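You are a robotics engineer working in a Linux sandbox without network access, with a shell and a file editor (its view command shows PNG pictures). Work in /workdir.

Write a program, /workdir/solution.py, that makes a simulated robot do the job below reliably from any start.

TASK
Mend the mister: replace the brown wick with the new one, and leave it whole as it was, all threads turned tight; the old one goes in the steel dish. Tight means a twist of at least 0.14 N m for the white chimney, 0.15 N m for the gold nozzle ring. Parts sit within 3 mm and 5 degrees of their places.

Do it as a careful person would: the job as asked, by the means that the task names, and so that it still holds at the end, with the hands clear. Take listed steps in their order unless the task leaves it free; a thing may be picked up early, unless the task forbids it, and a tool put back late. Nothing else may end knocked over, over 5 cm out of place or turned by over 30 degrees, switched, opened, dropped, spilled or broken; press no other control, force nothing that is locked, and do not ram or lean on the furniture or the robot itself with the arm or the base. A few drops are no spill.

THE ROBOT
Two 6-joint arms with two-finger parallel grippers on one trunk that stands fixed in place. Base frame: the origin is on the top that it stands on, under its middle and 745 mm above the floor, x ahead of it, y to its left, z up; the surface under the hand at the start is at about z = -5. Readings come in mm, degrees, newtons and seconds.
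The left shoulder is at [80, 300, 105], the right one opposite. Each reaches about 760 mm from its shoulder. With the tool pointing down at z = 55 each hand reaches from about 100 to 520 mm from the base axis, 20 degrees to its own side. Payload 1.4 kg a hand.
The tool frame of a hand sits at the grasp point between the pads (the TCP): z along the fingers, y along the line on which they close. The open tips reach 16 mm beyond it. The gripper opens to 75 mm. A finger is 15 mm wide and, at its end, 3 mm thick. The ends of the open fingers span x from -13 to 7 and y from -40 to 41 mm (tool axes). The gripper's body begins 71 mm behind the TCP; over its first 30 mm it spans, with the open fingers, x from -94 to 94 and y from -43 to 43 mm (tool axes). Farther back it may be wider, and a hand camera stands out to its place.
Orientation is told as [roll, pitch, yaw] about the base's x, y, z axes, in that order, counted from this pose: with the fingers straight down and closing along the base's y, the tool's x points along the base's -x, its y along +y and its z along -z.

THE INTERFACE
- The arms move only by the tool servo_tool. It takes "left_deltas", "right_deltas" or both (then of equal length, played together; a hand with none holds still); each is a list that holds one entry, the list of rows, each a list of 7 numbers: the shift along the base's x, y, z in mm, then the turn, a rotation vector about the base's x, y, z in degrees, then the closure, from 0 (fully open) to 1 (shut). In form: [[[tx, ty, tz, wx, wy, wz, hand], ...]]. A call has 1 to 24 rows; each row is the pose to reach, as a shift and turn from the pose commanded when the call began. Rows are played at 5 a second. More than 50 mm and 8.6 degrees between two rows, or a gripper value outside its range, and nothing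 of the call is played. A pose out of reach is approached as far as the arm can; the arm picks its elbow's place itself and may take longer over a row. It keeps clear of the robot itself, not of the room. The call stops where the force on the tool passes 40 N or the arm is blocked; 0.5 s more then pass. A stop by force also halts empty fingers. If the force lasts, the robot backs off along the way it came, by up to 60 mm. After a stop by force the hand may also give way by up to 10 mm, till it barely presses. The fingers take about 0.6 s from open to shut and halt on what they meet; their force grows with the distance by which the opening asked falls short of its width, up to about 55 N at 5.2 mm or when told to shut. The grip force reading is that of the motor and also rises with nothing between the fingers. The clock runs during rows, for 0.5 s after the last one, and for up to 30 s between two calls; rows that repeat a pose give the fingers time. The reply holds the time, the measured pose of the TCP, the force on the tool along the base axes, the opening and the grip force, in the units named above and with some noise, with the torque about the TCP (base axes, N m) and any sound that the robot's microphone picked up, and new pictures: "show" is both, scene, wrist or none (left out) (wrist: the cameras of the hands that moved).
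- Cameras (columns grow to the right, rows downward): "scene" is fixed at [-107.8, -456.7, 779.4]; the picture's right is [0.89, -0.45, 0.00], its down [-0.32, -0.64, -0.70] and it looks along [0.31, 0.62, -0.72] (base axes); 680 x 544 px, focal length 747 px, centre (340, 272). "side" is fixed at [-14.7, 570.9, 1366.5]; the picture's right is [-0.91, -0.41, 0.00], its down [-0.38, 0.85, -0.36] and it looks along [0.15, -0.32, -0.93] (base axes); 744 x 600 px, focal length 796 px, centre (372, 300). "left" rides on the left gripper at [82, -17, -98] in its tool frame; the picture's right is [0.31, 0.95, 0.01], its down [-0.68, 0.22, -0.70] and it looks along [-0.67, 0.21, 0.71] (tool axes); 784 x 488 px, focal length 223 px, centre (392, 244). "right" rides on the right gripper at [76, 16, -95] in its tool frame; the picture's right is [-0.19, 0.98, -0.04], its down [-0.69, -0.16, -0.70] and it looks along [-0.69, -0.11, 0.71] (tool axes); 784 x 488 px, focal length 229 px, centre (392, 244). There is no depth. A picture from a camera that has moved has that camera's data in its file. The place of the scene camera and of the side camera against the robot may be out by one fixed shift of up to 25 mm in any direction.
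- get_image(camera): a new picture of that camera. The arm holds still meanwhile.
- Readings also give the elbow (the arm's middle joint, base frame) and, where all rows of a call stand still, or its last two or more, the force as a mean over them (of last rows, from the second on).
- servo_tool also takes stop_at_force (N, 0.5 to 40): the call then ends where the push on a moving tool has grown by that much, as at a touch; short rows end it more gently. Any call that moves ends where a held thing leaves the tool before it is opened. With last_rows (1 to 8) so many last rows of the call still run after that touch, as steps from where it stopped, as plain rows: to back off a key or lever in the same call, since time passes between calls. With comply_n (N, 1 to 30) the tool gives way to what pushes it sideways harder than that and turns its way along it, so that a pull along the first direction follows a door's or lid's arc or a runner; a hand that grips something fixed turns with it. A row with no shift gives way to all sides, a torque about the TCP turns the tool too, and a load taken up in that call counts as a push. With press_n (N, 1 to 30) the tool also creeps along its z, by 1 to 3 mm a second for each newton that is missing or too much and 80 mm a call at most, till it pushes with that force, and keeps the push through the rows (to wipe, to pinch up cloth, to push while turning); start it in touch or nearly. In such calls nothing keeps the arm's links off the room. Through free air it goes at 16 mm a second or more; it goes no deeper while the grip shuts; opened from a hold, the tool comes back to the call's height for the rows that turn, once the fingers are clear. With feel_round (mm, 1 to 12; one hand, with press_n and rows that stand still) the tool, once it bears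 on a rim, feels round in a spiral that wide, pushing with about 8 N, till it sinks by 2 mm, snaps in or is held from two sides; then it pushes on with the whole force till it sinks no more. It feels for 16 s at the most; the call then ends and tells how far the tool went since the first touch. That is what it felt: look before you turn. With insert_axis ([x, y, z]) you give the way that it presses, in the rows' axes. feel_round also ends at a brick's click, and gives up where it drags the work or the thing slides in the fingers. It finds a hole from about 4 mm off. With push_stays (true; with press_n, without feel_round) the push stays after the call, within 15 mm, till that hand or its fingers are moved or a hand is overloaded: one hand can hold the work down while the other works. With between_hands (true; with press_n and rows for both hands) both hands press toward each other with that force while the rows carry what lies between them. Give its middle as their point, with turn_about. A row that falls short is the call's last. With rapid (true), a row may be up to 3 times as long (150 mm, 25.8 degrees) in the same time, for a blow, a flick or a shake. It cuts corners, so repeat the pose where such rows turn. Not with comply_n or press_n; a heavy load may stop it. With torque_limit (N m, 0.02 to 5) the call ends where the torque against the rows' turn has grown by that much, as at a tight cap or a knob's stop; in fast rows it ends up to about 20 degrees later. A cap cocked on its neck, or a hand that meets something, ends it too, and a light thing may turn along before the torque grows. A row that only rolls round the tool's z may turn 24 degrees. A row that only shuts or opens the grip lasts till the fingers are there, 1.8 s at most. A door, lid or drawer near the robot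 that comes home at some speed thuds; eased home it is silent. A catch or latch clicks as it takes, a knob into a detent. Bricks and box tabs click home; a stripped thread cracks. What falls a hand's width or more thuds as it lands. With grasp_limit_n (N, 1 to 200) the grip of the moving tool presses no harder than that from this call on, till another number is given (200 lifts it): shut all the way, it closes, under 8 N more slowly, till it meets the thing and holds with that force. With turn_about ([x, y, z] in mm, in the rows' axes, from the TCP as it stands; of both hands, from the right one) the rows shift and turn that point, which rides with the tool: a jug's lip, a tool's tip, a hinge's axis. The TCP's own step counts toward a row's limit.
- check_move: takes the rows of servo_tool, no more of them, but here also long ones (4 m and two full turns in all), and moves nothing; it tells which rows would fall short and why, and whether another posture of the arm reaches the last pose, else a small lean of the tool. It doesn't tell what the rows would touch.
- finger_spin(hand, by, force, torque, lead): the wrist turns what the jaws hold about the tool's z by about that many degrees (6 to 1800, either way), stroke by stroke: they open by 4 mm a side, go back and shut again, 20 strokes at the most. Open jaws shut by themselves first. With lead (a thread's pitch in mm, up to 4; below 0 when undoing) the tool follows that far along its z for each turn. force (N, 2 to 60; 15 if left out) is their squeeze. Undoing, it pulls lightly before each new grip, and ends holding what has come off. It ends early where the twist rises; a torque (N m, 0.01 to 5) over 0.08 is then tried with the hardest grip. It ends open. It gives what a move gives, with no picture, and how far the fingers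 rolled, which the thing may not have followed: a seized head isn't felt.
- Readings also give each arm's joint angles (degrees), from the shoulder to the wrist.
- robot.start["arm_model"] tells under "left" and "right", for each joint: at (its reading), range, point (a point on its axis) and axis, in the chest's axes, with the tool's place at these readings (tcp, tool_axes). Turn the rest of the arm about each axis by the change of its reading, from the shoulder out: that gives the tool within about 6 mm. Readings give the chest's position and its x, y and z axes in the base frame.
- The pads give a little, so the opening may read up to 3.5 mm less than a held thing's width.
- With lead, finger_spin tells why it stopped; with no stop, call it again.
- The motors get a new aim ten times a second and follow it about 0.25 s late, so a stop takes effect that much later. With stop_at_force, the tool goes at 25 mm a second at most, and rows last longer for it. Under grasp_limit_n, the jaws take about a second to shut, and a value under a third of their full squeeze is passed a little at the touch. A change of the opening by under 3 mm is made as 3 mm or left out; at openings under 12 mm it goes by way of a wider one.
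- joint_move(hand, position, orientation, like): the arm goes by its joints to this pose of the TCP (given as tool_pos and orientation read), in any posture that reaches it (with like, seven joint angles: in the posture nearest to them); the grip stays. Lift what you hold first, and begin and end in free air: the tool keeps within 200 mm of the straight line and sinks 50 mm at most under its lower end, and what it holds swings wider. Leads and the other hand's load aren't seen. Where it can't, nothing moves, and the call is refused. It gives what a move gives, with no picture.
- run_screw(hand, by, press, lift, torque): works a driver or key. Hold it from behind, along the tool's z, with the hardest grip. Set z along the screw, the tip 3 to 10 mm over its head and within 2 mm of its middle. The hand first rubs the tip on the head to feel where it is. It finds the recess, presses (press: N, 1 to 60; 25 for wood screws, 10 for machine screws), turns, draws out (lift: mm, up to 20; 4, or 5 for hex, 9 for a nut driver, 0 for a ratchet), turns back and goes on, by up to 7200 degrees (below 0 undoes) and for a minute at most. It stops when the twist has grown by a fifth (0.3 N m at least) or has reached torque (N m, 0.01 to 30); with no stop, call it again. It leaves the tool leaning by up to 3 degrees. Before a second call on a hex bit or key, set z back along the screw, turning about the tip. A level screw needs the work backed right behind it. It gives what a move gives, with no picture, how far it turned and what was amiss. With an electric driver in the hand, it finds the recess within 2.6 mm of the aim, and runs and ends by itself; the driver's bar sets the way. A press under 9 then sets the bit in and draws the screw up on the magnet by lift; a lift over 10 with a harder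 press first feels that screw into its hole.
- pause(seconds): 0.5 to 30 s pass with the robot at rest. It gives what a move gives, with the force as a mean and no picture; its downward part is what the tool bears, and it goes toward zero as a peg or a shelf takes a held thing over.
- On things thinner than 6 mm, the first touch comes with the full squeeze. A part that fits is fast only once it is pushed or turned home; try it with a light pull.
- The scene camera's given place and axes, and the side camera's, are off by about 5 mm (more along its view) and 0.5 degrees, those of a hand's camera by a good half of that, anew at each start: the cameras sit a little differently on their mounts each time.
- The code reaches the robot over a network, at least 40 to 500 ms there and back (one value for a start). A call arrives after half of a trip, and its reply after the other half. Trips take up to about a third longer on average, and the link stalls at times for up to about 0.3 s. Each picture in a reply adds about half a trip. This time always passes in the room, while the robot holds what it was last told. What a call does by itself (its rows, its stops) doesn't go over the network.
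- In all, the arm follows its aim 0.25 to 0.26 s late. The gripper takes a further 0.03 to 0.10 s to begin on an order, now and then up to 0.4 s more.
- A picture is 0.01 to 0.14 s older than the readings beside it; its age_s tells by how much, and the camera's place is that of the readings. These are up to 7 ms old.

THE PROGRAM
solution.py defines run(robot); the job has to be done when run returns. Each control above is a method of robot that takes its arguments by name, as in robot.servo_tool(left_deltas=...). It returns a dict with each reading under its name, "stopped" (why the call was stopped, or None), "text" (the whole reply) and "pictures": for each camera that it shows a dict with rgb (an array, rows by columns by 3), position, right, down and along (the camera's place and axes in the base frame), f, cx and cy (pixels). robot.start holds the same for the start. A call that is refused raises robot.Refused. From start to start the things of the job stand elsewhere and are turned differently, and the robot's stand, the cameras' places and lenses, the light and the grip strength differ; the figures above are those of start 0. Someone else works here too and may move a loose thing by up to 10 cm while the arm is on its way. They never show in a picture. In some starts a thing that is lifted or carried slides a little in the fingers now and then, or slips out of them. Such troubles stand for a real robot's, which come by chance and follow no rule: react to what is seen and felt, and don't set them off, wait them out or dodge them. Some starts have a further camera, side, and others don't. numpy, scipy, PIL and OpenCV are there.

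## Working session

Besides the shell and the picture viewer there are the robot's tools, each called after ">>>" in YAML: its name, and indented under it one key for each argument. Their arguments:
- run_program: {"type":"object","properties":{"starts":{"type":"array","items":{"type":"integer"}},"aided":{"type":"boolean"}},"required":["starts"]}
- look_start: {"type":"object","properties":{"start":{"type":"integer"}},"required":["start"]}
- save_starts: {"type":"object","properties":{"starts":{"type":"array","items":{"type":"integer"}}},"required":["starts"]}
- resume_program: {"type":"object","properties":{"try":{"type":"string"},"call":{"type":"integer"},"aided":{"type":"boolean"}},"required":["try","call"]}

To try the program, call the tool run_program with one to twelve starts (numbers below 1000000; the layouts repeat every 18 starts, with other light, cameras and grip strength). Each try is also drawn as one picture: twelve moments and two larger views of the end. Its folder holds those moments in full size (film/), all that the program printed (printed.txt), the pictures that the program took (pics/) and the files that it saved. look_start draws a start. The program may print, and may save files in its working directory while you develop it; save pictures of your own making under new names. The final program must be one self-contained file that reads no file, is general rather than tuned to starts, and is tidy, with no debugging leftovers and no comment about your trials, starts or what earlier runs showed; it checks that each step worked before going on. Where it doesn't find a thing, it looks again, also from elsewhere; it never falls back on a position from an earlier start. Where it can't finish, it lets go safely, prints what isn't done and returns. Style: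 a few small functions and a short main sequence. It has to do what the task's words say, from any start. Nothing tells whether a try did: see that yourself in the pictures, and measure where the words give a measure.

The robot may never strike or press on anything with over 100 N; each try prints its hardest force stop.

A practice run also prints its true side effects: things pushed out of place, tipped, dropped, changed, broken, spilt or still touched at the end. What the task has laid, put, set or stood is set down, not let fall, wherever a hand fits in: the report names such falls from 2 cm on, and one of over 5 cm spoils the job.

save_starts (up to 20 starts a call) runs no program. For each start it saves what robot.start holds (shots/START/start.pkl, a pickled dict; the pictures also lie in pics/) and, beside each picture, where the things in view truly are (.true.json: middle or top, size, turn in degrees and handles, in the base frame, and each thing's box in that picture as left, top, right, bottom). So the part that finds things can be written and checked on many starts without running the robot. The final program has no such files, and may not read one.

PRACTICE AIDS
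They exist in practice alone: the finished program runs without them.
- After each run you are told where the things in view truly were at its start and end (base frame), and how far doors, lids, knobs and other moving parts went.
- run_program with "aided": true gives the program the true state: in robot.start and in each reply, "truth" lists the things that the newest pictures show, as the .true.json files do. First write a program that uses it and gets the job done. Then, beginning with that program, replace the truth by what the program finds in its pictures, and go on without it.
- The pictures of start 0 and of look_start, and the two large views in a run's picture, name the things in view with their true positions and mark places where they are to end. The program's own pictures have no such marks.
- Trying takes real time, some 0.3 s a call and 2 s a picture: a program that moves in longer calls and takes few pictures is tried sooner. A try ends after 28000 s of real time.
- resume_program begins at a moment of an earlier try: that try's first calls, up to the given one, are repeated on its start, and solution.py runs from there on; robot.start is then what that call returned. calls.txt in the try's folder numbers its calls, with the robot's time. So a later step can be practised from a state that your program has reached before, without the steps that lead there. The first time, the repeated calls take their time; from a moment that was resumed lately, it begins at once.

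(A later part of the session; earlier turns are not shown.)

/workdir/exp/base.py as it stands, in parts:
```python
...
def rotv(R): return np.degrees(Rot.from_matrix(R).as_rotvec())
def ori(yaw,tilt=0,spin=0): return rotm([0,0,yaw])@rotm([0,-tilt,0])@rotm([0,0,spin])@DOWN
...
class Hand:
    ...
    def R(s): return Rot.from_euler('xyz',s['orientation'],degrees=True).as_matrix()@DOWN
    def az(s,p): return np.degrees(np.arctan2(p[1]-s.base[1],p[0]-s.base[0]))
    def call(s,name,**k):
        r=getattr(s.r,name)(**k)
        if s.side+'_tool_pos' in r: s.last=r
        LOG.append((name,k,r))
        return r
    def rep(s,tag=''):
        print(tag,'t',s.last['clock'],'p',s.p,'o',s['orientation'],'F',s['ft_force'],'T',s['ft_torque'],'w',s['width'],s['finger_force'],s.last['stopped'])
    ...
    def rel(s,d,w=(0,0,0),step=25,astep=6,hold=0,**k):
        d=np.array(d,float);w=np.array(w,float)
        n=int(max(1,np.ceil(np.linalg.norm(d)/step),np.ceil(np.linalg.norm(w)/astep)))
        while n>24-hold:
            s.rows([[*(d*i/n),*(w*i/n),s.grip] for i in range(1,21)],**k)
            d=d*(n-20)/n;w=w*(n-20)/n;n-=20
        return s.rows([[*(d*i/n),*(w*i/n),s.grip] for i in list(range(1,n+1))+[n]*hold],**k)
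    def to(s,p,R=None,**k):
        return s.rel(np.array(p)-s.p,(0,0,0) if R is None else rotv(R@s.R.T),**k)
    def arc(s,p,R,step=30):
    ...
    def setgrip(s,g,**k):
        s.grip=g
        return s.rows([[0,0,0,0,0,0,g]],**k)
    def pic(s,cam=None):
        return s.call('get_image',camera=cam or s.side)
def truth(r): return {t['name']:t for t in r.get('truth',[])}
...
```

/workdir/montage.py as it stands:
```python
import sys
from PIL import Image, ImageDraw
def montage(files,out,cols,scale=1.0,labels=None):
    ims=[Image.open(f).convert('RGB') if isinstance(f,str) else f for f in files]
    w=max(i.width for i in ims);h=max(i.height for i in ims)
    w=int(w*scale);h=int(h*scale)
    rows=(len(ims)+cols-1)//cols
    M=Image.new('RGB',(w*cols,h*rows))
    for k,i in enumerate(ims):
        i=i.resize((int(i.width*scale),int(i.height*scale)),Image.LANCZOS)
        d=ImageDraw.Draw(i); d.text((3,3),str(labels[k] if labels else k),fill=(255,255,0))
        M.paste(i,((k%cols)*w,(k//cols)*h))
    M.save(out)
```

```bash
cd /workdir; ls runs/002_start0 runs/002_start0/pics | head -70 | tr '\n' ' '; head -c 7000 runs/002_start0/printed.txt | cut -c1-260; head -5 runs/002_start0/calls.txt | cut -c1-200
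```

```text
runs/002_start0: calls.txt film film.png log.pkl pics printed.txt solution.py  runs/002_start0/pics: 000_left.json 000_left.png 000_right.json 000_right.png 000_scene.json 000_scene.png 000_side.json 000_side.png 003_left.json 003_left.png 006_left.json 006_left.png 011_left.json 011_left.png 012_scene.json 012_scene.png 013_side.json 013_side.png 015_left.json 015_left.png 018_left.json 018_left.png 020_left.json 020_left.png 023_left.json 023_left.png 025_left.json 025_left.png 028_left.json 028_left.png 030_left.json 030_left.png 032_left.json 032_left.png 035_left.json 035_left.png 037_left.json 037_left.png 039_left.json 039_left.png /workdir/runs/002_start0 ['Refused', 'start']
[{'name': 'mister tank', 'centre': [179.0, 45.0, 25.0], 'size': [105.0, 105.0, 60.0], 'yaw': -55.0, 'tilt': 0, 'foot_top_z': [-5.0, 55.0]}, {'name': 'new wick', 'centre': [131.0, -126.0, 36.0], 'size': [9.0, 9.0, 66.0], 'yaw': 101.0, 'tilt': 0, 'foot_top_z': [
 t 0.0 p [399.5 296.4 130.1] o [-0.5 -0.5  0.5] F [ 0.  -0.4 -1.1] T [ 0.02  0.   -0.03] w 74.9 0.0 None
clock: 1.5
left_tool_pos: [319.1, 299.7, 197.8]
left_orientation: [-0.6, -19.0, 0.6]
left_ft_force: [1.3, -0.1, 1.8]
left_ft_torque: [-0.01, 0.05, 0.03]
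left_width: 74.9
left_finger_force: 0.0
left_joint angles: [-0.3, -8.4, 0.0, 95.4, 74.1, 89.5, 0.2]
left_elbow: [41.1, 299.8, 366.0]
right_tool_pos: [399.5, -297.6, 130.8]
right_orientation: [0.4, -0.5, 0.6]
right_ft_force: [0.2, 0.5, 0.8]
right_ft_torque: [0.01, -0.02, 0.01]
right_width: 74.9
right_finger_force: 0.0
right_joint angles: [0.2, 24.8, 0.0, 72.8, 81.9, 89.6, -0.4]
right_elbow: [190.9, -299.2, 345.0]
left joints allow a turn about the tool's z of: [120.0, -120.0]
chest position: [0.1, 0.1, 104.9]
chest axes: [[1.0, 0.0, 0.0], [0.0, 1.0, 0.0], [0.0, 0.0, 1.0]]
 t 1.5 p [319.1 299.7 197.8] o [ -0.6 -19.    0.6] F [ 1.3 -0.1  1.8] T [-0.01  0.05  0.03] w 74.9 0.0 None
 t 4.8 p [180.9  43.6 230.5] o [  0.2 -21.5 -65.2] F [-0.6  1.5 -1.8] T [-0.01 -0.04  0.  ] w 74.9 0.0 None
dict_keys(['stopped', 'text', 'taken', 'truth', 'pictures']) taken [{'name': 'mister tank', 'centre': [179.0, 45.0, 25.0], 'size': [105.0, 105.0, 60.0], 'yaw': -55.0, 'tilt': 0, 'foot_top_z': [-5.0, 55.0]}, {'name': 'new wick', 'centre': [131.0, -126.0, 36.0],
 t 7.0 p [179.8  46.  171.1] o [  0.4  -0.5 -65.4] F [-0.5  1.3 -1.7] T [ 0.01 -0.02  0.02] w 74.9 0.0 None
 t 8.6 p [177.4  50.6 152.3] o [  0.4   1.8 -65.3] F [ 0.2 -0.6  0. ] T [ 0.05 -0.03 -0.03] w 74.9 0.1 None
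 t 9.6 p [179.5  44.4 148.3] o [ -0.3   0.  -65.1] F [ 1.4 -2.6  0.9] T [ 0.05 -0.01 -0.01] w 74.9 0.0 None
 t 10.7 p [179.7  41.8 150.3] o [ -0.3  -0.6 -65.1] F [ 0.4 -0.9 -1.1] T [ 0.03 -0.02 -0.08] w 74.9 0.1 None
45 t 14.9 p [178.4  42.7 153.7] o [  0.   -0.1 -20.4] F [ 0.3 -2.2  0.2] T [-0.08  0.   -0.03] w 74.9 0.0 None
90 t 17.9 p [176.3  47.5 151.5] o [ 0.8  0.1 24.3] F [ 1.3 -2.6  0.4] T [ 0.02  0.03 -0.01] w 74.9 0.0 None
0 t 22.3 p [181.6  43.2 151.2] o [ -0.5  -0.4 -61.7] F [-1.2  2.4 -1.2] T [ 0.03 -0.01  0.06] w 74.9 0.1 None
-45 t 25.5 p [177.3  42.8 151.2] o [  -0.5    0.  -110.1] F [ 0.9 -1.1  1.2] T [-0.02  0.04  0.04] w 74.9 0.1 None
-90 t 28.5 p [179.7  50.3 150.6] o [  -0.2    0.  -154.8] F [ 1.1 -2.4  2.1] T [ 0.02 -0.01  0.  ] w 74.9 0.1 None
0 t 33.0 p [179.2  41.  151.3] o [  0.2  -0.2 -67.8] F [-0.3  0.1 -0.3] T [-0.02  0.01  0.01] w 74.9 0.0 None
0.3 t 34.7 p [178.7  40.7 151.3] o [  0.3  -0.2 -67.3] F [-1.1  1.3 -0.5] T [-0.02  0.01  0.  ] w 53.0 0.1 None
0.6 t 36.5 p [178.7  40.7 151.3] o [  0.3  -0.2 -67.3] F [-1.2  2.2 -1.8] T [-0.04  0.    0.  ] w 30.0 0.1 None
0.8 t 38.3 p [178.7  40.7 151.3] o [  0.3  -0.1 -66.9] F [-1.   3.4 -2.2] T [-0.06  0.01 -0.01] w 14.9 0.1 None
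1.0 t 40.1 p [178.6  40.7 151.3] o [  0.4  -0.1 -67. ] F [-1.1  3.1 -1.1] T [-0.03  0.01 -0.05] w 0.0 42.5 None
0 t 42.0 p [178.6  40.6 151.3] o [  0.4  -0.1 -67. ] F [-0.5  3.4 -1.7] T [-0.04  0.   -0.02] w 74.9 0.0 None
[2. 0. 0.] t 43.6 p [180.   41.6 151.2] o [  0.4  -0.2 -66.7] F [-0.5  1.2 -0.4] T [-0.02 -0.01 -0.02] w 74.9 0.1 None
[2. 0. 0.] t 44.6 p [182.1  41.9 152.2] o [  0.4  -0.2 -66.3] F [-1.1  1.6 -2. ] T [-0.04  0.    0.01] w 74.9 0.1 None
[2. 0. 0.] t 45.7 p [183.8  41.7 152. ] o [  0.4  -0.2 -66.1] F [-1.4  3.1 -2.3] T [0.   0.02 0.04] w 74.9 0.1 None
[2. 0. 0.] t 46.8 p [185.5  41.6 150.9] o [  0.4  -0.1 -66. ] F [-0.7  2.5 -1.5] T [-0.02  0.01  0.04] w 74.9 0.0 None
[2. 0. 0.] t 47.9 p [187.8  42.3 151.1] o [  0.5  -0.1 -66. ] F [-1.2  2.8 -2.4] T [-0.02  0.03  0.03] w 74.9 0.1 None
[-2.  0.  0.] t 48.9 p [187.   41.3 151.2] o [  0.4  -0.2 -66.2] F [-1.1  2.5 -1.2] T [-0.02  0.01  0.  ] w 74.9 0.1 None
[-2.  0.  0.] t 50.0 p [185.7  41.1 151.1] o [  0.4  -0.1 -66.5] F [ 0.3 -2.1  1.4] T [-0.03  0.05 -0.03] w 74.9 0.2 None
[-2.  0.  0.] t 51.0 p [183.5  40.3 151.4] o [  0.4  -0.1 -66.8] F [ 1.9 -2.3  1.8] T [-0.04 -0.01 -0.04] w 74.9 0.0 None
[-2.  0.  0.] t 52.3 p [182.2  41.8 150.4] o [  0.4   0.1 -66.9] F [ 0.8 -2.4  0.6] T [ 0.    0.04 -0.04] w 74.9 0.2 None
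[-2.  0.  0.] t 53.3 p [180.6  42.2 150.8] o [  0.4   0.1 -67. ] F [ 1.9 -2.1  1.3] T [-0.01 -0.02 -0.02] w 74.9 0.1 None
[0. 2. 0.] t 54.4 p [180.5  44.2 151.2] o [  0.4   0.1 -66.9] F [ 1.  -2.7  1. ] T [-0.04  0.02 -0.02] w 74.9 0.2 None
[0. 2. 0.] t 55.4 p [180.   44.5 151.3] o [  0.4   0.2 -66.9] F [ 0.  -2.1  1.1] T [ 0.01 -0.03  0.01] w 74.9 0.1 None
[0. 2. 0.] t 56.4 p [179.9  47.5 151.5] o [  0.4   0.2 -66.7] F [ 1.  -2.6  0.9] T [-0.01  0.01  0.01] w 74.9 0.0 None
[0. 2. 0.] t 57.5 p [178.9  50.1 151.1] o [  0.4   0.4 -66.7] F [ 1.3 -2.8  0.9] T [0.   0.01 0.  ] w 74.9 0.1 None
[0. 2. 0.] t 58.6 p [178.4  52.6 150.9] o [  0.4   0.6 -66.6] F [ 1.3 -2.6  1.7] T [ 0.01  0.02 -0.05] w 74.9 0.1 None
[ 0. -2.  0.] t 59.6 p [178.9  51.8 151.3] o [  0.4   0.4 -66.6] F [-0.4  1.1 -1.7] T [ 0.   -0.0
1 1.5 s servo_tool
2 4.8 s servo_tool
3 5.1 s get_image
4 7.0 s servo_tool
5 7.3 s get_image
```

```bash
cd /workdir; python3 -c "
from montage import *
d='runs/002_start0/pics/'
montage([d+f'{i:03d}_left.png' for i in (3,11,15,37)],'m1.png',2,1,[3,11,15,37])
"; ls runs/002_start0/pics/*left.png | wc -l; grep get_image runs/002_start0/calls.txt | tr '\n' ';'
```

```text
15
3 5.1 s get_image;5 7.3 s get_image;9 11.1 s get_image;10 11.6 s get_image;11 12.1 s get_image;13 15.3 s get_image;15 18.3 s get_image;17 22.6 s get_image;19 25.8 s get_image;21 28.9 s get_image;23 33.3 s get_image;25 35.1 s get_image;27 36.8 s get_image;29 38.7 s get_image;31 40.4 s get_image;33 42.4 s get_image;
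```

View /workdir/m1.png

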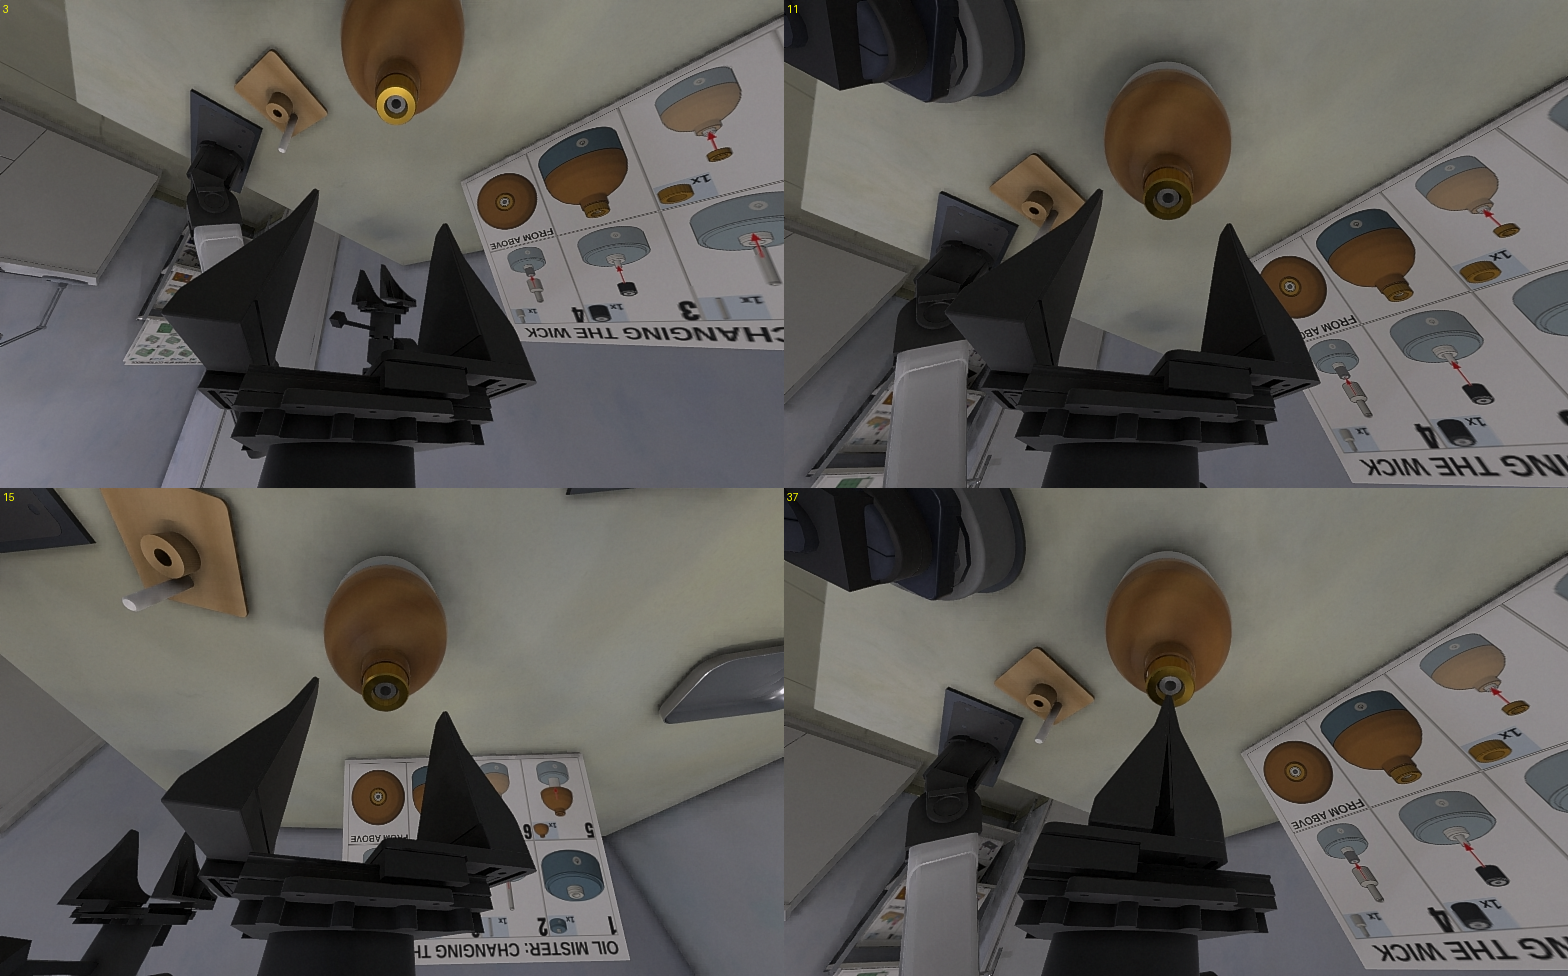

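```bash
cd /workdir; cat > viz.py <<'E'
import numpy as np, pickle, cv2
from PIL import Image, ImageDraw
from montage import montage
from scipy.spatial.transform import Rotation as Rot
np.set_printoptions(precision=2,suppress=True,linewidth=200)
def proj(c,P):
    d=np.atleast_2d(P)-c['position']; z=d@np.array(c['along'])
    return np.c_[c['cx']+c['f']*(d@np.array(c['right']))/z,c['cy']+c['f']*(d@np.array(c['down']))/z]
def circle(c,r,n=60):
    a=np.linspace(0,2*np.pi,n); return np.c_[c[0]+r*np.cos(a),c[1]+r*np.sin(a),np.full(n,c[2])]
def crop(c,box,k=4,curves=(),gain=1.5):
    x0,y0,x1,y1=map(int,box)
    im=Image.fromarray(np.clip(c['rgb']*float(gain),0,255).astype(np.uint8)).crop((x0,y0,x1,y1)).resize((int((x1-x0)*k),int((y1-y0)*k)),Image.BICUBIC)
    d=ImageDraw.Draw(im)
    for uv in curves:
        for u,v in uv:
            x,y=(u+.5-x0)*k,(v+.5-y0)*k; d.ellipse((x-.6,y-.6,x+.6,y+.6),fill=(0,255,0))
    return im
def pics(run,cam=None):
    L=pickle.load(open(f'{run}/log.pkl','rb')); out=[];last=None
    for i,(n,k,r) in enumerate(L):
        if 'left_tool_pos' in r: last=r
        for cn,c in r.get('pictures',{}).items():
            if cam is None or cn==cam: out.append(dict(c,i=i,name=cn,read=last,truth={t['name']:t for t in r.get('truth',[])}))
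    return out
E
python3 -c "
from viz import *
P=pics('runs/002_start0','left')
ims=[]
for c in P[1:13]:
    C=[proj(c,circle([179,45,126],15)),proj(c,circle([179,45,39],52.5)),proj(c,circle([131,-126,69],4.5,10))]
    ims.append(crop(c,(240,40,480,260),2,C))
montage(ims,'m1.png',4,1,[c['i'] for c in P[1:13]])
print(P[3].keys(), P[3]['truth']['gold nozzle ring'])
"
```

```text
dict_keys(['position', 'right', 'down', 'along', 'f', 'cx', 'cy', 'age_s', 'rgb', 'i', 'name', 'read', 'truth']) {'name': 'gold nozzle ring', 'centre': [179.0, 45.0, 119.0], 'size': [30.0, 29.0, 13.0], 'yaw': -55.0, 'tilt': 0, 'foot_top_z': [112.0, 126.0]}
```

View /workdir/m1.png

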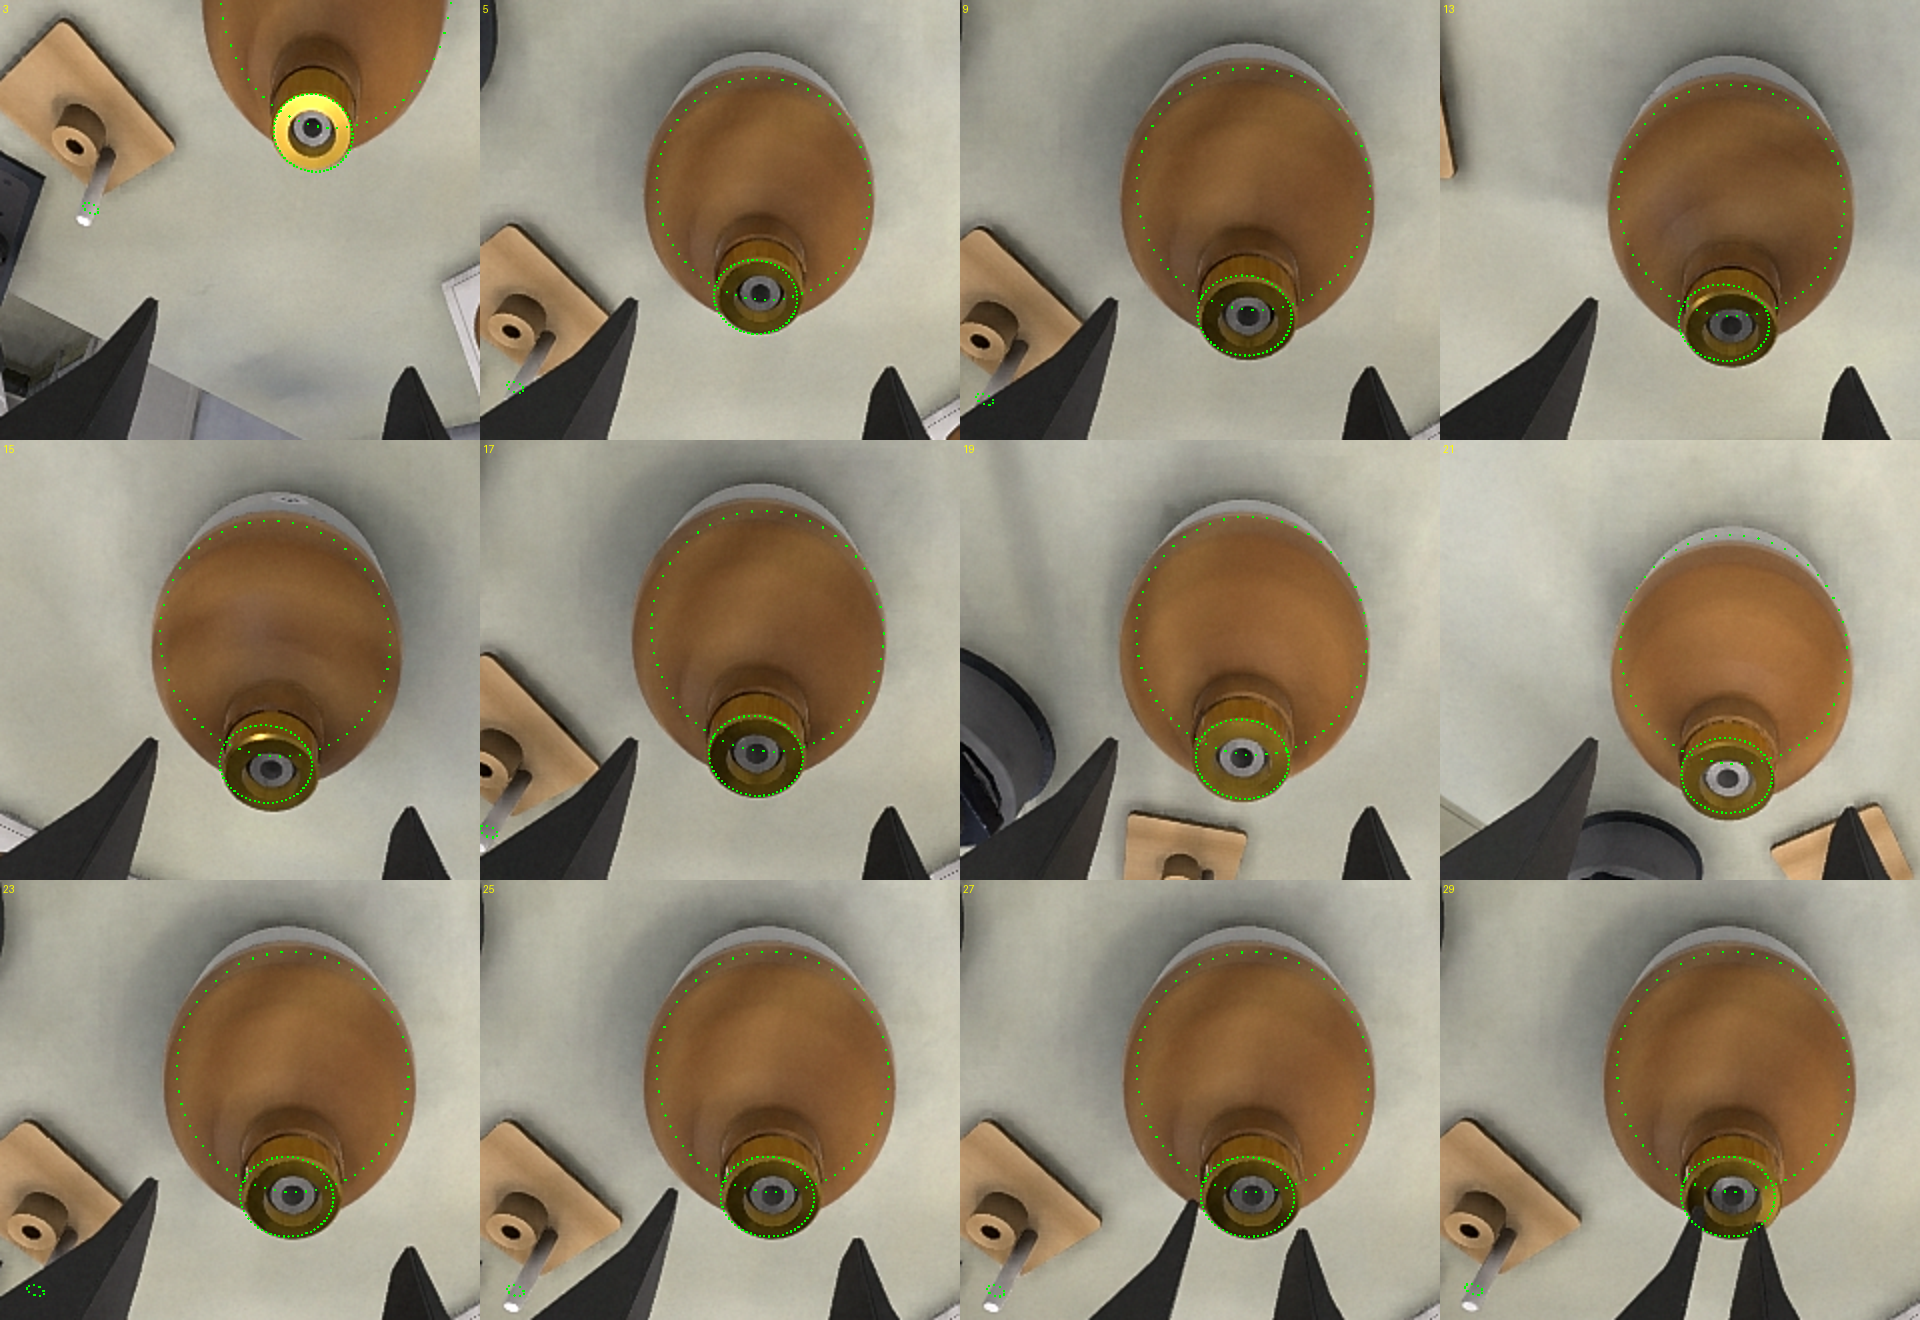

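```bash
cd /workdir; cat >> exp/base.py <<'E'
def extra(r):
    return ' | '.join(l for l in r['text'].split('\n') if not l.startswith(('left_','right_','chest','clock','left joints','right joints')))
def show(h,names=('tank','ring','cover','chimney','cap','wick'),cam=None):
    T=truth(h.pic(cam))
    print('   TRUTH',[(n,t.get('centre'),t['yaw'],t.get('tilt')) for n,t in T.items() if any(k in n for k in names)])
    return T
def settle(h,p,R,n=4,tol=1.0):
    h.to(p,R)
    for i in range(n):
        e=np.array(p)-h.p
        if np.linalg.norm(e)<tol: break
        h.rel(e*0.7,rotv(R@h.R.T)*0.7)
    h.rep('settled')
E
cat > exp/e2.py <<'E'
def main(robot):
    T=truth(robot.start)
    c=np.array(T['gold nozzle ring']['centre']); top=T['gold nozzle ring']['foot_top_z'][1]
    h=Hand(robot,'left')
    r=h.arc([320,300,200],ori(0,20))
    a=h.az(c)
    h.arc([c[0],c[1],200],ori(a,15))
    h.grip=0.3
    settle(h,[c[0],c[1],top+30],ori(a,0))
    settle(h,[c[0],c[1],top+5],ori(a,0))
    show(h)
    h.setgrip(1);h.rep('shut');show(h)
    for i in range(4):
        r=h.rel([0,0,0],[0,0,10],astep=5);h.rep('turn');show(h)
    h.setgrip(0.4);h.rel([0,0,0],[0,0,-40])
    for i in range(3):
        r=h.call('finger_spin',hand='left',by=-360,lead=-2.0,force=30);h.rep('spin');print(extra(r));show(h)
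        if h['width']<31: break
    h.grip=1
    h.rel([0,0,25]);h.rep('lift');show(h)
E
cat exp/base.py exp/e2.py > solution.py
```

```text
(no output)
```

>>> run_program:
  starts: [0]
  aided: true

```text
start 0: the program ran to its end; ended at 165 s after 30 calls; force stops 0; side effects: mist nozzle is still touched; picture: runs/003_start0/film.png
truly, at the start (base frame, mm): mister tank middle [179.0, 45.0, 25.0], turned -55.0 degrees; new wick middle [131.0, -126.0, 36.0], turned 101.0 degrees; wooden cover middle [179.0, 45.0, 76.0], turned -55.0 degrees; white chimney middle [179.0, 45.0, 83.0], turned -55.0 degrees; gold nozzle ring middle [179.0, 45.0, 119.0], turned -55.0 degrees; mist dish top [289.0, 498.0, -1.0], turned -84.0 degrees; mister leaflet middle [515.0, 155.0, 128.0], turned -93.0 degrees; steel dish middle [289.0, 498.0, 6.0], turned -84.0 degrees; wick stand middle [112.0, -118.0, 11.0], turned -109.0 degrees
truly, at the end (base frame, mm): mister tank middle [171.0, 47.0, 25.0], turned 30.0 degrees; new wick middle [131.0, -126.0, 36.0], turned 101.0 degrees; wooden cover middle [170.0, 47.0, 76.0], turned 30.0 degrees; white chimney middle [171.0, 47.0, 83.0], turned 30.0 degrees; gold nozzle ring middle [172.0, 45.0, 146.0], turned -49.0 degrees; mist dish top [289.0, 498.0, -1.0], turned -84.0 degrees; wick stand middle [112.0, -118.0, 11.0], turned -109.0 degrees; mister leaflet middle [515.0, 155.0, 128.0], turned -93.0 degrees
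ster tank', [169.0, 46.0, 26.0], -39.0, 1), ('new wick', [131.0, -126.0, 36.0], 101.0, 0), ('wooden cover', [169.0, 46.0, 76.0], -39.0, 1), ('white chimney', [170.0, 46.0, 83.0], -39.0, 1), ('gold nozzle ring', [170.0, 45.0, 120.0], -38.0, 1), ('wick stand', [112.0, -118.0, 11.0], -109.0, 0)]
turn t 22.7 p [172.3  42.4 132.1] o [ -1.7   1.1 -25.6] F [ 0.5 -3.8  3.7] T [ 0.23  0.12 -0.03] w 27.8 54.9 None
   TRUTH [('mister tank', [173.0, 41.0, 25.0], -28.0, 0), ('new wick', [131.0, -126.0, 36.0], 101.0, 0), ('wooden cover', [173.0, 41.0, 76.0], -28.0, 0), ('white chimney', [173.0, 41.0, 83.0], -28.0, 0), ('gold nozzle ring', [174.0, 41.0, 119.0], -27.0, 0), ('wick stand', [112.0, -118.0, 11.0], -109.0, 0)]
spin t 85.2 p [163.4  47.5 134.9] o [ -0.8   0.3 -66.6] F [-0.1 -0.3  0.9] T [-0.01 -0.02  0.  ] w 73.0 0.1 None
fingers rolled: -360.0 | strokes: 5
   TRUTH [('mister tank', [166.0, 43.0, 25.0], 21.0, 0), ('new wick', [131.0, -126.0, 36.0], 101.0, 0), ('wooden cover', [166.0, 43.0, 76.0], 21.0, 0), ('white chimney', [166.0, 43.0, 83.0], 21.0, 0), ('gold nozzle ring', [166.0, 43.0, 120.0], -35.0, 0), ('wick stand', [112.0, -118.0, 11.0], -109.0, 0)]
spin t 122.3 p [168.4  44.7 139.5] o [ -0.7  -0.7 -73.6] F [ 0.2  0.7 -0.1] T [ 0.01 -0.01  0.02] w 43.7 0.0 None
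fingers rolled: -360.0 | strokes: 4
   TRUTH [('mister tank', [171.0, 47.0, 25.0], 30.0, 0), ('new wick', [131.0, -126.0, 36.0], 101.0, 0), ('wooden cover', [171.0, 47.0, 76.0], 30.0, 0), ('white chimney', [171.0, 47.0, 83.0], 30.0, 0), ('gold nozzle ring', [171.0, 47.0, 122.0], -40.0, 0), ('wick stand', [112.0, -118.0, 11.0], -109.0, 0)]
spin t 161.7 p [168.7  49.5 142.4] o [ -1.6  -1.4 -82.3] F [ 0.3 -0.2 -0.2] T [-0.02  0.01  0.03] w 42.7 0.1 None
fingers rolled: -360.0 | strokes: 4
   TRUTH [('mister tank', [171.0, 47.0, 25.0], 30.0, 0), ('new wick', [131.0, -126.0, 36.0], 101.0, 0), ('wooden cover', [170.0, 47.0, 76.0], 30.0, 0), ('white chimney', [171.0, 47.0, 83.0], 30.0, 0), ('gold nozzle ring', [171.0, 47.0, 122.0], -48.0, 0), ('wick stand', [112.0, -118.0, 11.0], -109.0, 0)]
lift t 163.8 p [171.1  48.4 166.8] o [ -1.4  -1.8 -82.3] F [-1.5  2.2 -1.7] T [-0.02  0.03  0.02] w 27.6 54.7 None
   TRUTH [('mister tank', [171.0, 47.0, 25.0], 30.0, 0), ('new wick', [131.0, -126.0, 36.0], 101.0, 0), ('wooden cover', [170.0, 47.0, 76.0], 30.0, 0), ('white chimney', [171.0, 47.0, 83.0], 30.0, 0), ('gold nozzle ring', [172.0, 45.0, 146.0], -49.0, 0), ('wick stand', [112.0, -118.0, 11.0], -109.0, 0)]
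```

```bash
cd /workdir; cut -c1-330 runs/003_start0/printed.txt | head -16; python3 -c "
from viz import *
P=pics('runs/003_start0','left')
ims=[crop(c,(270,60,510,300),2) for c in P[1:]]
montage([ims[i] for i in (0,1,5,6,8,9)],'m1.png',3,1)
"
```

```text
settled t 8.5 p [178.9  45.9 156.3] o [ -0.1   0.5 -65.1] F [ 1.5 -0.7  1.4] T [ 0.01 -0.04 -0.05] w 53.0 0.0 None
settled t 13.0 p [178.5  44.9 130.2] o [ -0.1  -0.3 -65.1] F [ 1.4 -2.1  0.3] T [-0.01  0.02 -0.02] w 53.0 0.0 None
   TRUTH [('mister tank', [179.0, 45.0, 25.0], -55.0, 0), ('new wick', [131.0, -126.0, 36.0], 101.0, 0), ('wooden cover', [179.0, 45.0, 76.0], -55.0, 0), ('white chimney', [179.0, 45.0, 83.0], -55.0, 0), ('gold nozzle ring', [179.0, 45.0, 119.0], -55.0, 0), ('wick stand', [112.0, -118.0, 11.0], -109.0, 0)]
shut t 15.3 p [177.6  45.2 130.4] o [  0.   -0.2 -63.8] F [ 1.4 -2.   2.1] T [0.02 0.01 0.16] w 32.4 55.4 None
   TRUTH [('mister tank', [179.0, 45.0, 25.0], -55.0, 0), ('new wick', [131.0, -126.0, 36.0], 101.0, 0), ('wooden cover', [179.0, 45.0, 76.0], -55.0, 0), ('white chimney', [179.0, 45.0, 83.0], -55.0, 0), ('gold nozzle ring', [179.0, 45.0, 119.0], -55.0, 0), ('wick stand', [112.0, -118.0, 11.0], -109.0, 0)]
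turn t 17.1 p [177.3  46.6 131.1] o [ -0.7  -0.1 -56.1] F [ 1.5 -0.8  4.5] T [-0.18  0.33 -0.12] w 29.3 54.9 None
   TRUTH [('mister tank', [179.0, 46.0, 25.0], -57.0, 0), ('new wick', [131.0, -126.0, 36.0], 101.0, 0), ('wooden cover', [179.0, 46.0, 76.0], -57.0, 0), ('white chimney', [179.0, 46.0, 83.0], -57.0, 0), ('gold nozzle ring', [179.0, 46.0, 119.0], -58.0, 0), ('wick stand', [112.0, -118.0, 11.0], -109.0, 0)]
turn t 19.1 p [172.8  49.7 132.2] o [ -0.7   1.5 -46.2] F [-0.6  0.9 -0.5] T [-0.14  0.23 -0.16] w 27.8 54.6 None
   TRUTH [('mister tank', [174.0, 50.0, 26.0], -48.0, 1), ('new wick', [131.0, -126.0, 36.0], 101.0, 0), ('wooden cover', [174.0, 49.0, 76.0], -48.0, 1), ('white chimney', [174.0, 49.0, 83.0], -48.0, 1), ('gold nozzle ring', [174.0, 49.0, 120.0], -48.0, 1), ('wick stand', [112.0, -118.0, 11.0], -109.0, 0)]
turn t 20.9 p [169.5  46.9 132.6] o [ -1.2   2.  -36.4] F [-2.1 -2.2  0.6] T [-0.13  0.12 -0.13] w 27.8 55.1 None
   TRUTH [('mister tank', [169.0, 46.0, 26.0], -39.0, 1), ('new wick', [131.0, -126.0, 36.0], 101.0, 0), ('wooden cover', [169.0, 46.0, 76.0], -39.0, 1), ('white chimney', [170.0, 46.0, 83.0], -39.0, 1), ('gold nozzle ring', [170.0, 45.0, 120.0], -38.0, 1), ('wick stand', [112.0, -118.0, 11.0], -109.0, 0)]
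turn t 22.7 p [172.3  42.4 132.1] o [ -1.7   1.1 -25.6] F [ 0.5 -3.8  3.7] T [ 0.23  0.12 -0.03] w 27.8 54.9 None
   TRUTH [('mister tank', [173.0, 41.0, 25.0], -28.0, 0), ('new wick', [131.0, -126.0, 36.0], 101.0, 0), ('wooden cover', [173.0, 41.0, 76.0], -28.0, 0), ('white chimney', [173.0, 41.0, 83.0], -28.0, 0), ('gold nozzle ring', [174.0, 41.0, 119.0], -27.0, 0), ('wick stand', [112.0, -118.0, 11.0], -109.0, 0)]
spin t 85.2 p [163.4  47.5 134.9] o [ -0.8   0.3 -66.6] F [-0.1 -0.3  0.9] T [-0.01 -0.02  0.  ] w 73.0 0.1 None
fingers rolled: -360.0 | strokes: 5
   TRUTH [('mister tank', [166.0, 43.0, 25.0], 21.0, 0), ('new wick', [131.0, -126.0, 36.0], 101.0, 0), ('wooden cover', [166.0, 43.0, 76.0], 21.0, 0), ('white chimney', [166.0, 43.0, 83.0], 21.0, 0), ('gold nozzle ring', [166.0, 43.0, 120.0], -35.0, 0), ('wick stand', [112.0, -118.0, 11.0], -109.0, 0)]
```

View /workdir/m1.png

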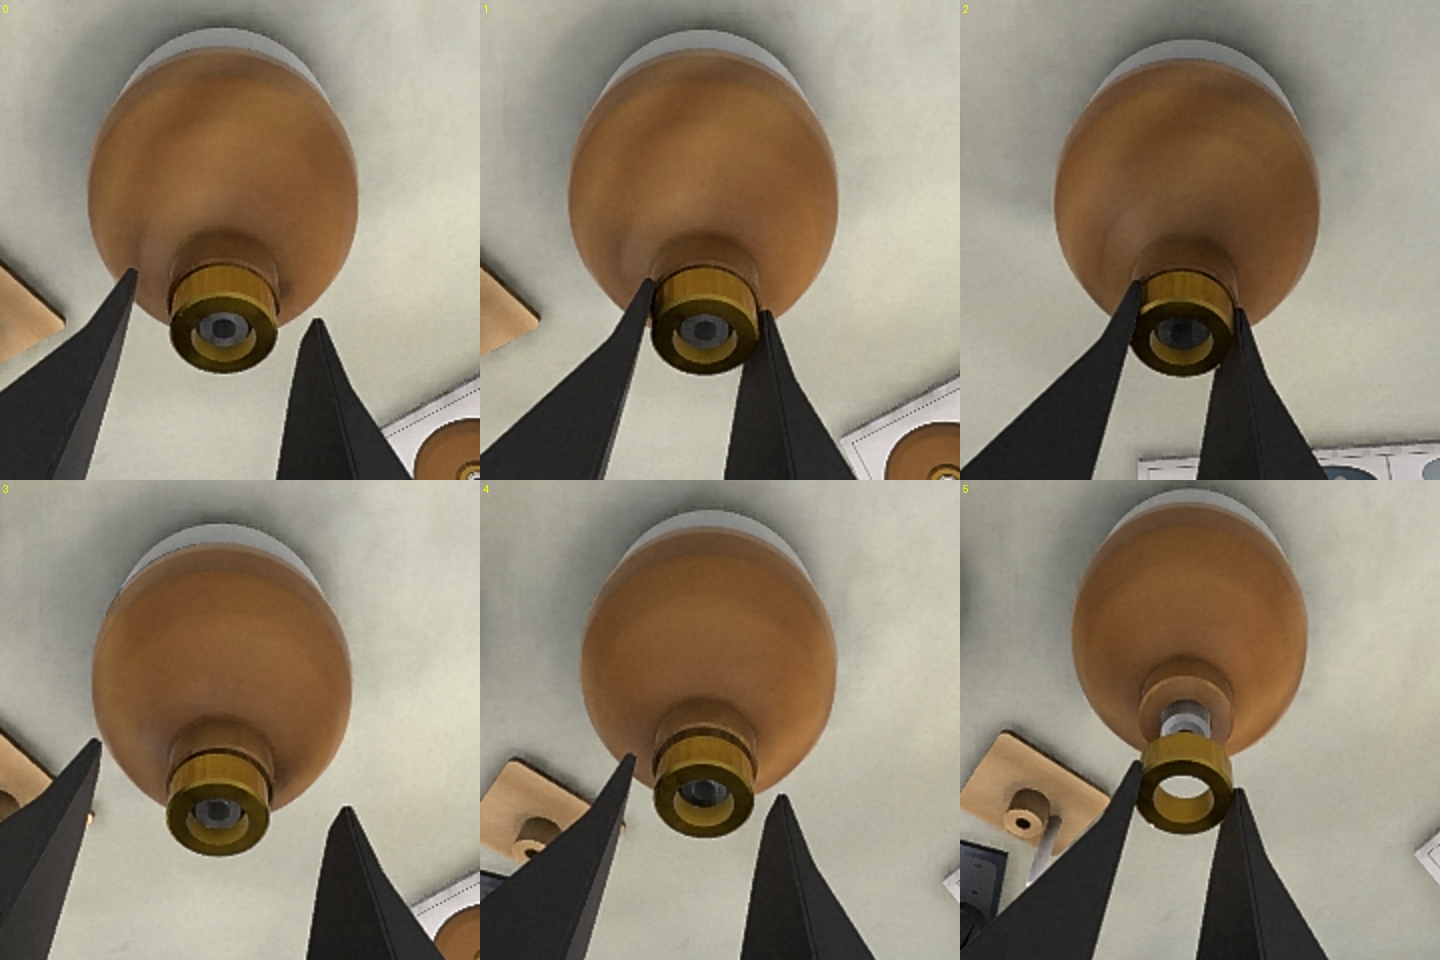

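```bash
cd /workdir
cat >> exp/base.py <<'E'
def resume(robot,side,grip):
    h=Hand(robot,side);h.grip=grip;h.call('pause',seconds=0.5);h.rep('resumed');return h
def down(h,d,f=4,step=4):
    r=h.rel([0,0,-d],step=step,stop_at_force=f);h.rep('down');print('   ',extra(r));return r
def pol(h,az,r,z): return h.base+[r*np.cos(np.radians(az)),r*np.sin(np.radians(az)),z]
E
cat > exp/e3.py <<'E'
def main(robot):
    h=resume(robot,'left',1)
    c=np.array([171.,47,0]);a=h.az(c)
    h.arc(pol(h,-30,280,165),ori(-30));h.to(pol(h,-30,280,30),ori(-30));h.rep();show(h)
    down(h,30,step=2);show(h)
    h.setgrip(0.4);h.rel([0,0,40]);show(h)
    h.arc(pol(h,-40,280,190),ori(-40,25));h.arc(c+[0,0,180],ori(a,25));h.grip=0.2
    settle(h,c+[0,0,150],ori(a,25));show(h)
    u=np.array([np.cos(np.radians(a)),np.sin(np.radians(a)),0])
    settle(h,c+[0,0,116]-3*u,ori(a,25));show(h)
    h.setgrip(1);h.rep('shut');show(h)
    for i in range(4):
        h.rel([0,0,25],step=10);h.rep('lift');show(h)
    h.pic('scene')
    p=h.p;h.arc(pol(h,0,220,p[2]),ori(0,25));show(h);h.pic('scene')
    h.rel([0,0,-125]);h.rep();down(h,40,step=2);show(h)
    h.setgrip(0.2);h.rel([0,0,60]);show(h)
    h.arc(pol(h,-30,260,190),ori(-30,25));h.arc(c+[0,0,170],ori(a,45));show(h)
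    h.to(c+[0,0,160],ori(a,0));show(h);h.pic('scene')
    settle(h,c+[0,0,130],ori(a,0));show(h)
    settle(h,c+[0,0,90],ori(a,0));show(h)
E
cat exp/base.py exp/e3.py > solution.py
```

```text
(no output)
```

>>> resume_program:
  try: "003_start0"
  call: 30
  aided: true

```text
start 0: the program ran to its end; ended at 236 s after 58 calls; force stops 0; side effects: none; picture: runs/004_start0/film.png
truly, at the start (base frame, mm): mister tank middle [179.0, 45.0, 25.0], turned -55.0 degrees; new wick middle [131.0, -126.0, 36.0], turned 101.0 degrees; wooden cover middle [179.0, 45.0, 76.0], turned -55.0 degrees; white chimney middle [179.0, 45.0, 83.0], turned -55.0 degrees; gold nozzle ring middle [179.0, 45.0, 119.0], turned -55.0 degrees; mist dish top [289.0, 498.0, -1.0], turned -84.0 degrees; mister leaflet middle [515.0, 155.0, 128.0], turned -93.0 degrees; steel dish middle [289.0, 498.0, 6.0], turned -84.0 degrees; wick stand middle [112.0, -118.0, 11.0], turned -109.0 degrees
truly, at the end (base frame, mm): mister tank middle [171.0, 47.0, 25.0], turned 30.0 degrees; new wick middle [131.0, -126.0, 36.0], turned 101.0 degrees; wooden cover middle [279.0, 304.0, 32.0], turned 97.0 degrees; white chimney middle [171.0, 47.0, 83.0], turned 30.0 degrees; gold nozzle ring middle [302.0, 164.0, 2.0], turned 5.0 degrees; mist dish top [289.0, 498.0, -1.0], turned -84.0 degrees; wick stand middle [112.0, -118.0, 11.0], turned -109.0 degrees; mister leaflet middle [515.0, 155.0, 128.0], turned -93.0 degrees
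.4 55.3 None
down t 210.4 p [278.7 303.   71.1] o [ -0.1 -24.1   0.9] F [-2.  -0.6 -1.6] T [-0.01 -0.02  0.  ] w 32.4 54.7 stopped in row 12 (left hand): the force on the tool changed by as much as was asked; the commanded pose now lies on the row's line, as far along as the tool got
    stopped in row 12 (left hand): the force on the tool changed by as much as was asked; the commanded pose now lies on the row's line, as far along as the tool got
   TRUTH [('mister tank', [171.0, 47.0, 25.0], 30.0, 0), ('new wick', [131.0, -126.0, 36.0], 101.0, 0), ('wooden cover', [279.0, 304.0, 33.0], 97.0, 1), ('white chimney', [171.0, 47.0, 83.0], 30.0, 0), ('gold nozzle ring', [302.0, 164.0, 2.0], 5.0, 0), ('wick stand', [112.0, -118.0, 11.0], -109.0, 0)]
   TRUTH [('mister tank', [171.0, 47.0, 25.0], 30.0, 0), ('new wick', [131.0, -126.0, 36.0], 101.0, 0), ('wooden cover', [279.0, 304.0, 32.0], 97.0, 0), ('white chimney', [171.0, 47.0, 83.0], 30.0, 0), ('gold nozzle ring', [302.0, 164.0, 2.0], 5.0, 0), ('wick stand', [112.0, -118.0, 11.0], -109.0, 0)]
   TRUTH [('mister tank', [171.0, 47.0, 25.0], 30.0, 0), ('new wick', [131.0, -126.0, 36.0], 101.0, 0), ('wooden cover', [279.0, 304.0, 32.0], 97.0, 0), ('white chimney', [171.0, 47.0, 83.0], 30.0, 0), ('gold nozzle ring', [302.0, 164.0, 2.0], 5.0, 0), ('wick stand', [112.0, -118.0, 11.0], -109.0, 0)]
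   TRUTH [('mister tank', [171.0, 47.0, 25.0], 30.0, 0), ('new wick', [131.0, -126.0, 36.0], 101.0, 0), ('wooden cover', [279.0, 304.0, 32.0], 97.0, 0), ('white chimney', [171.0, 47.0, 83.0], 30.0, 0), ('gold nozzle ring', [302.0, 164.0, 2.0], 5.0, 0), ('wick stand', [112.0, -118.0, 11.0], -109.0, 0)]
settled t 229.0 p [170.5  46.1 130. ] o [ -0.2   0.  -66.2] F [-0.6  2.2 -0.8] T [0.02 0.03 0.04] w 60.5 0.1 None
   TRUTH [('mister tank', [171.0, 47.0, 25.0], 30.0, 0), ('new wick', [131.0, -126.0, 36.0], 101.0, 0), ('wooden cover', [279.0, 304.0, 32.0], 97.0, 0), ('white chimney', [171.0, 47.0, 83.0], 30.0, 0), ('gold nozzle ring', [302.0, 164.0, 2.0], 5.0, 0), ('wick stand', [112.0, -118.0, 11.0], -109.0, 0)]
settled t 235.1 p [171.7  44.8  90.5] o [  0.   -0.5 -66.1] F [-0.9  2.8 -1.6] T [-0.01  0.01  0.01] w 60.5 0.0 None
   TRUTH [('mister tank', [171.0, 47.0, 25.0], 30.0, 0), ('new wick', [131.0, -126.0, 36.0], 101.0, 0), ('wooden cover', [279.0, 304.0, 32.0], 97.0, 0), ('white chimney', [171.0, 47.0, 83.0], 30.0, 0), ('gold nozzle ring', [302.0, 164.0, 2.0], 5.0, 0), ('wick stand', [112.0, -118.0, 11.0], -109.0, 0)]
```

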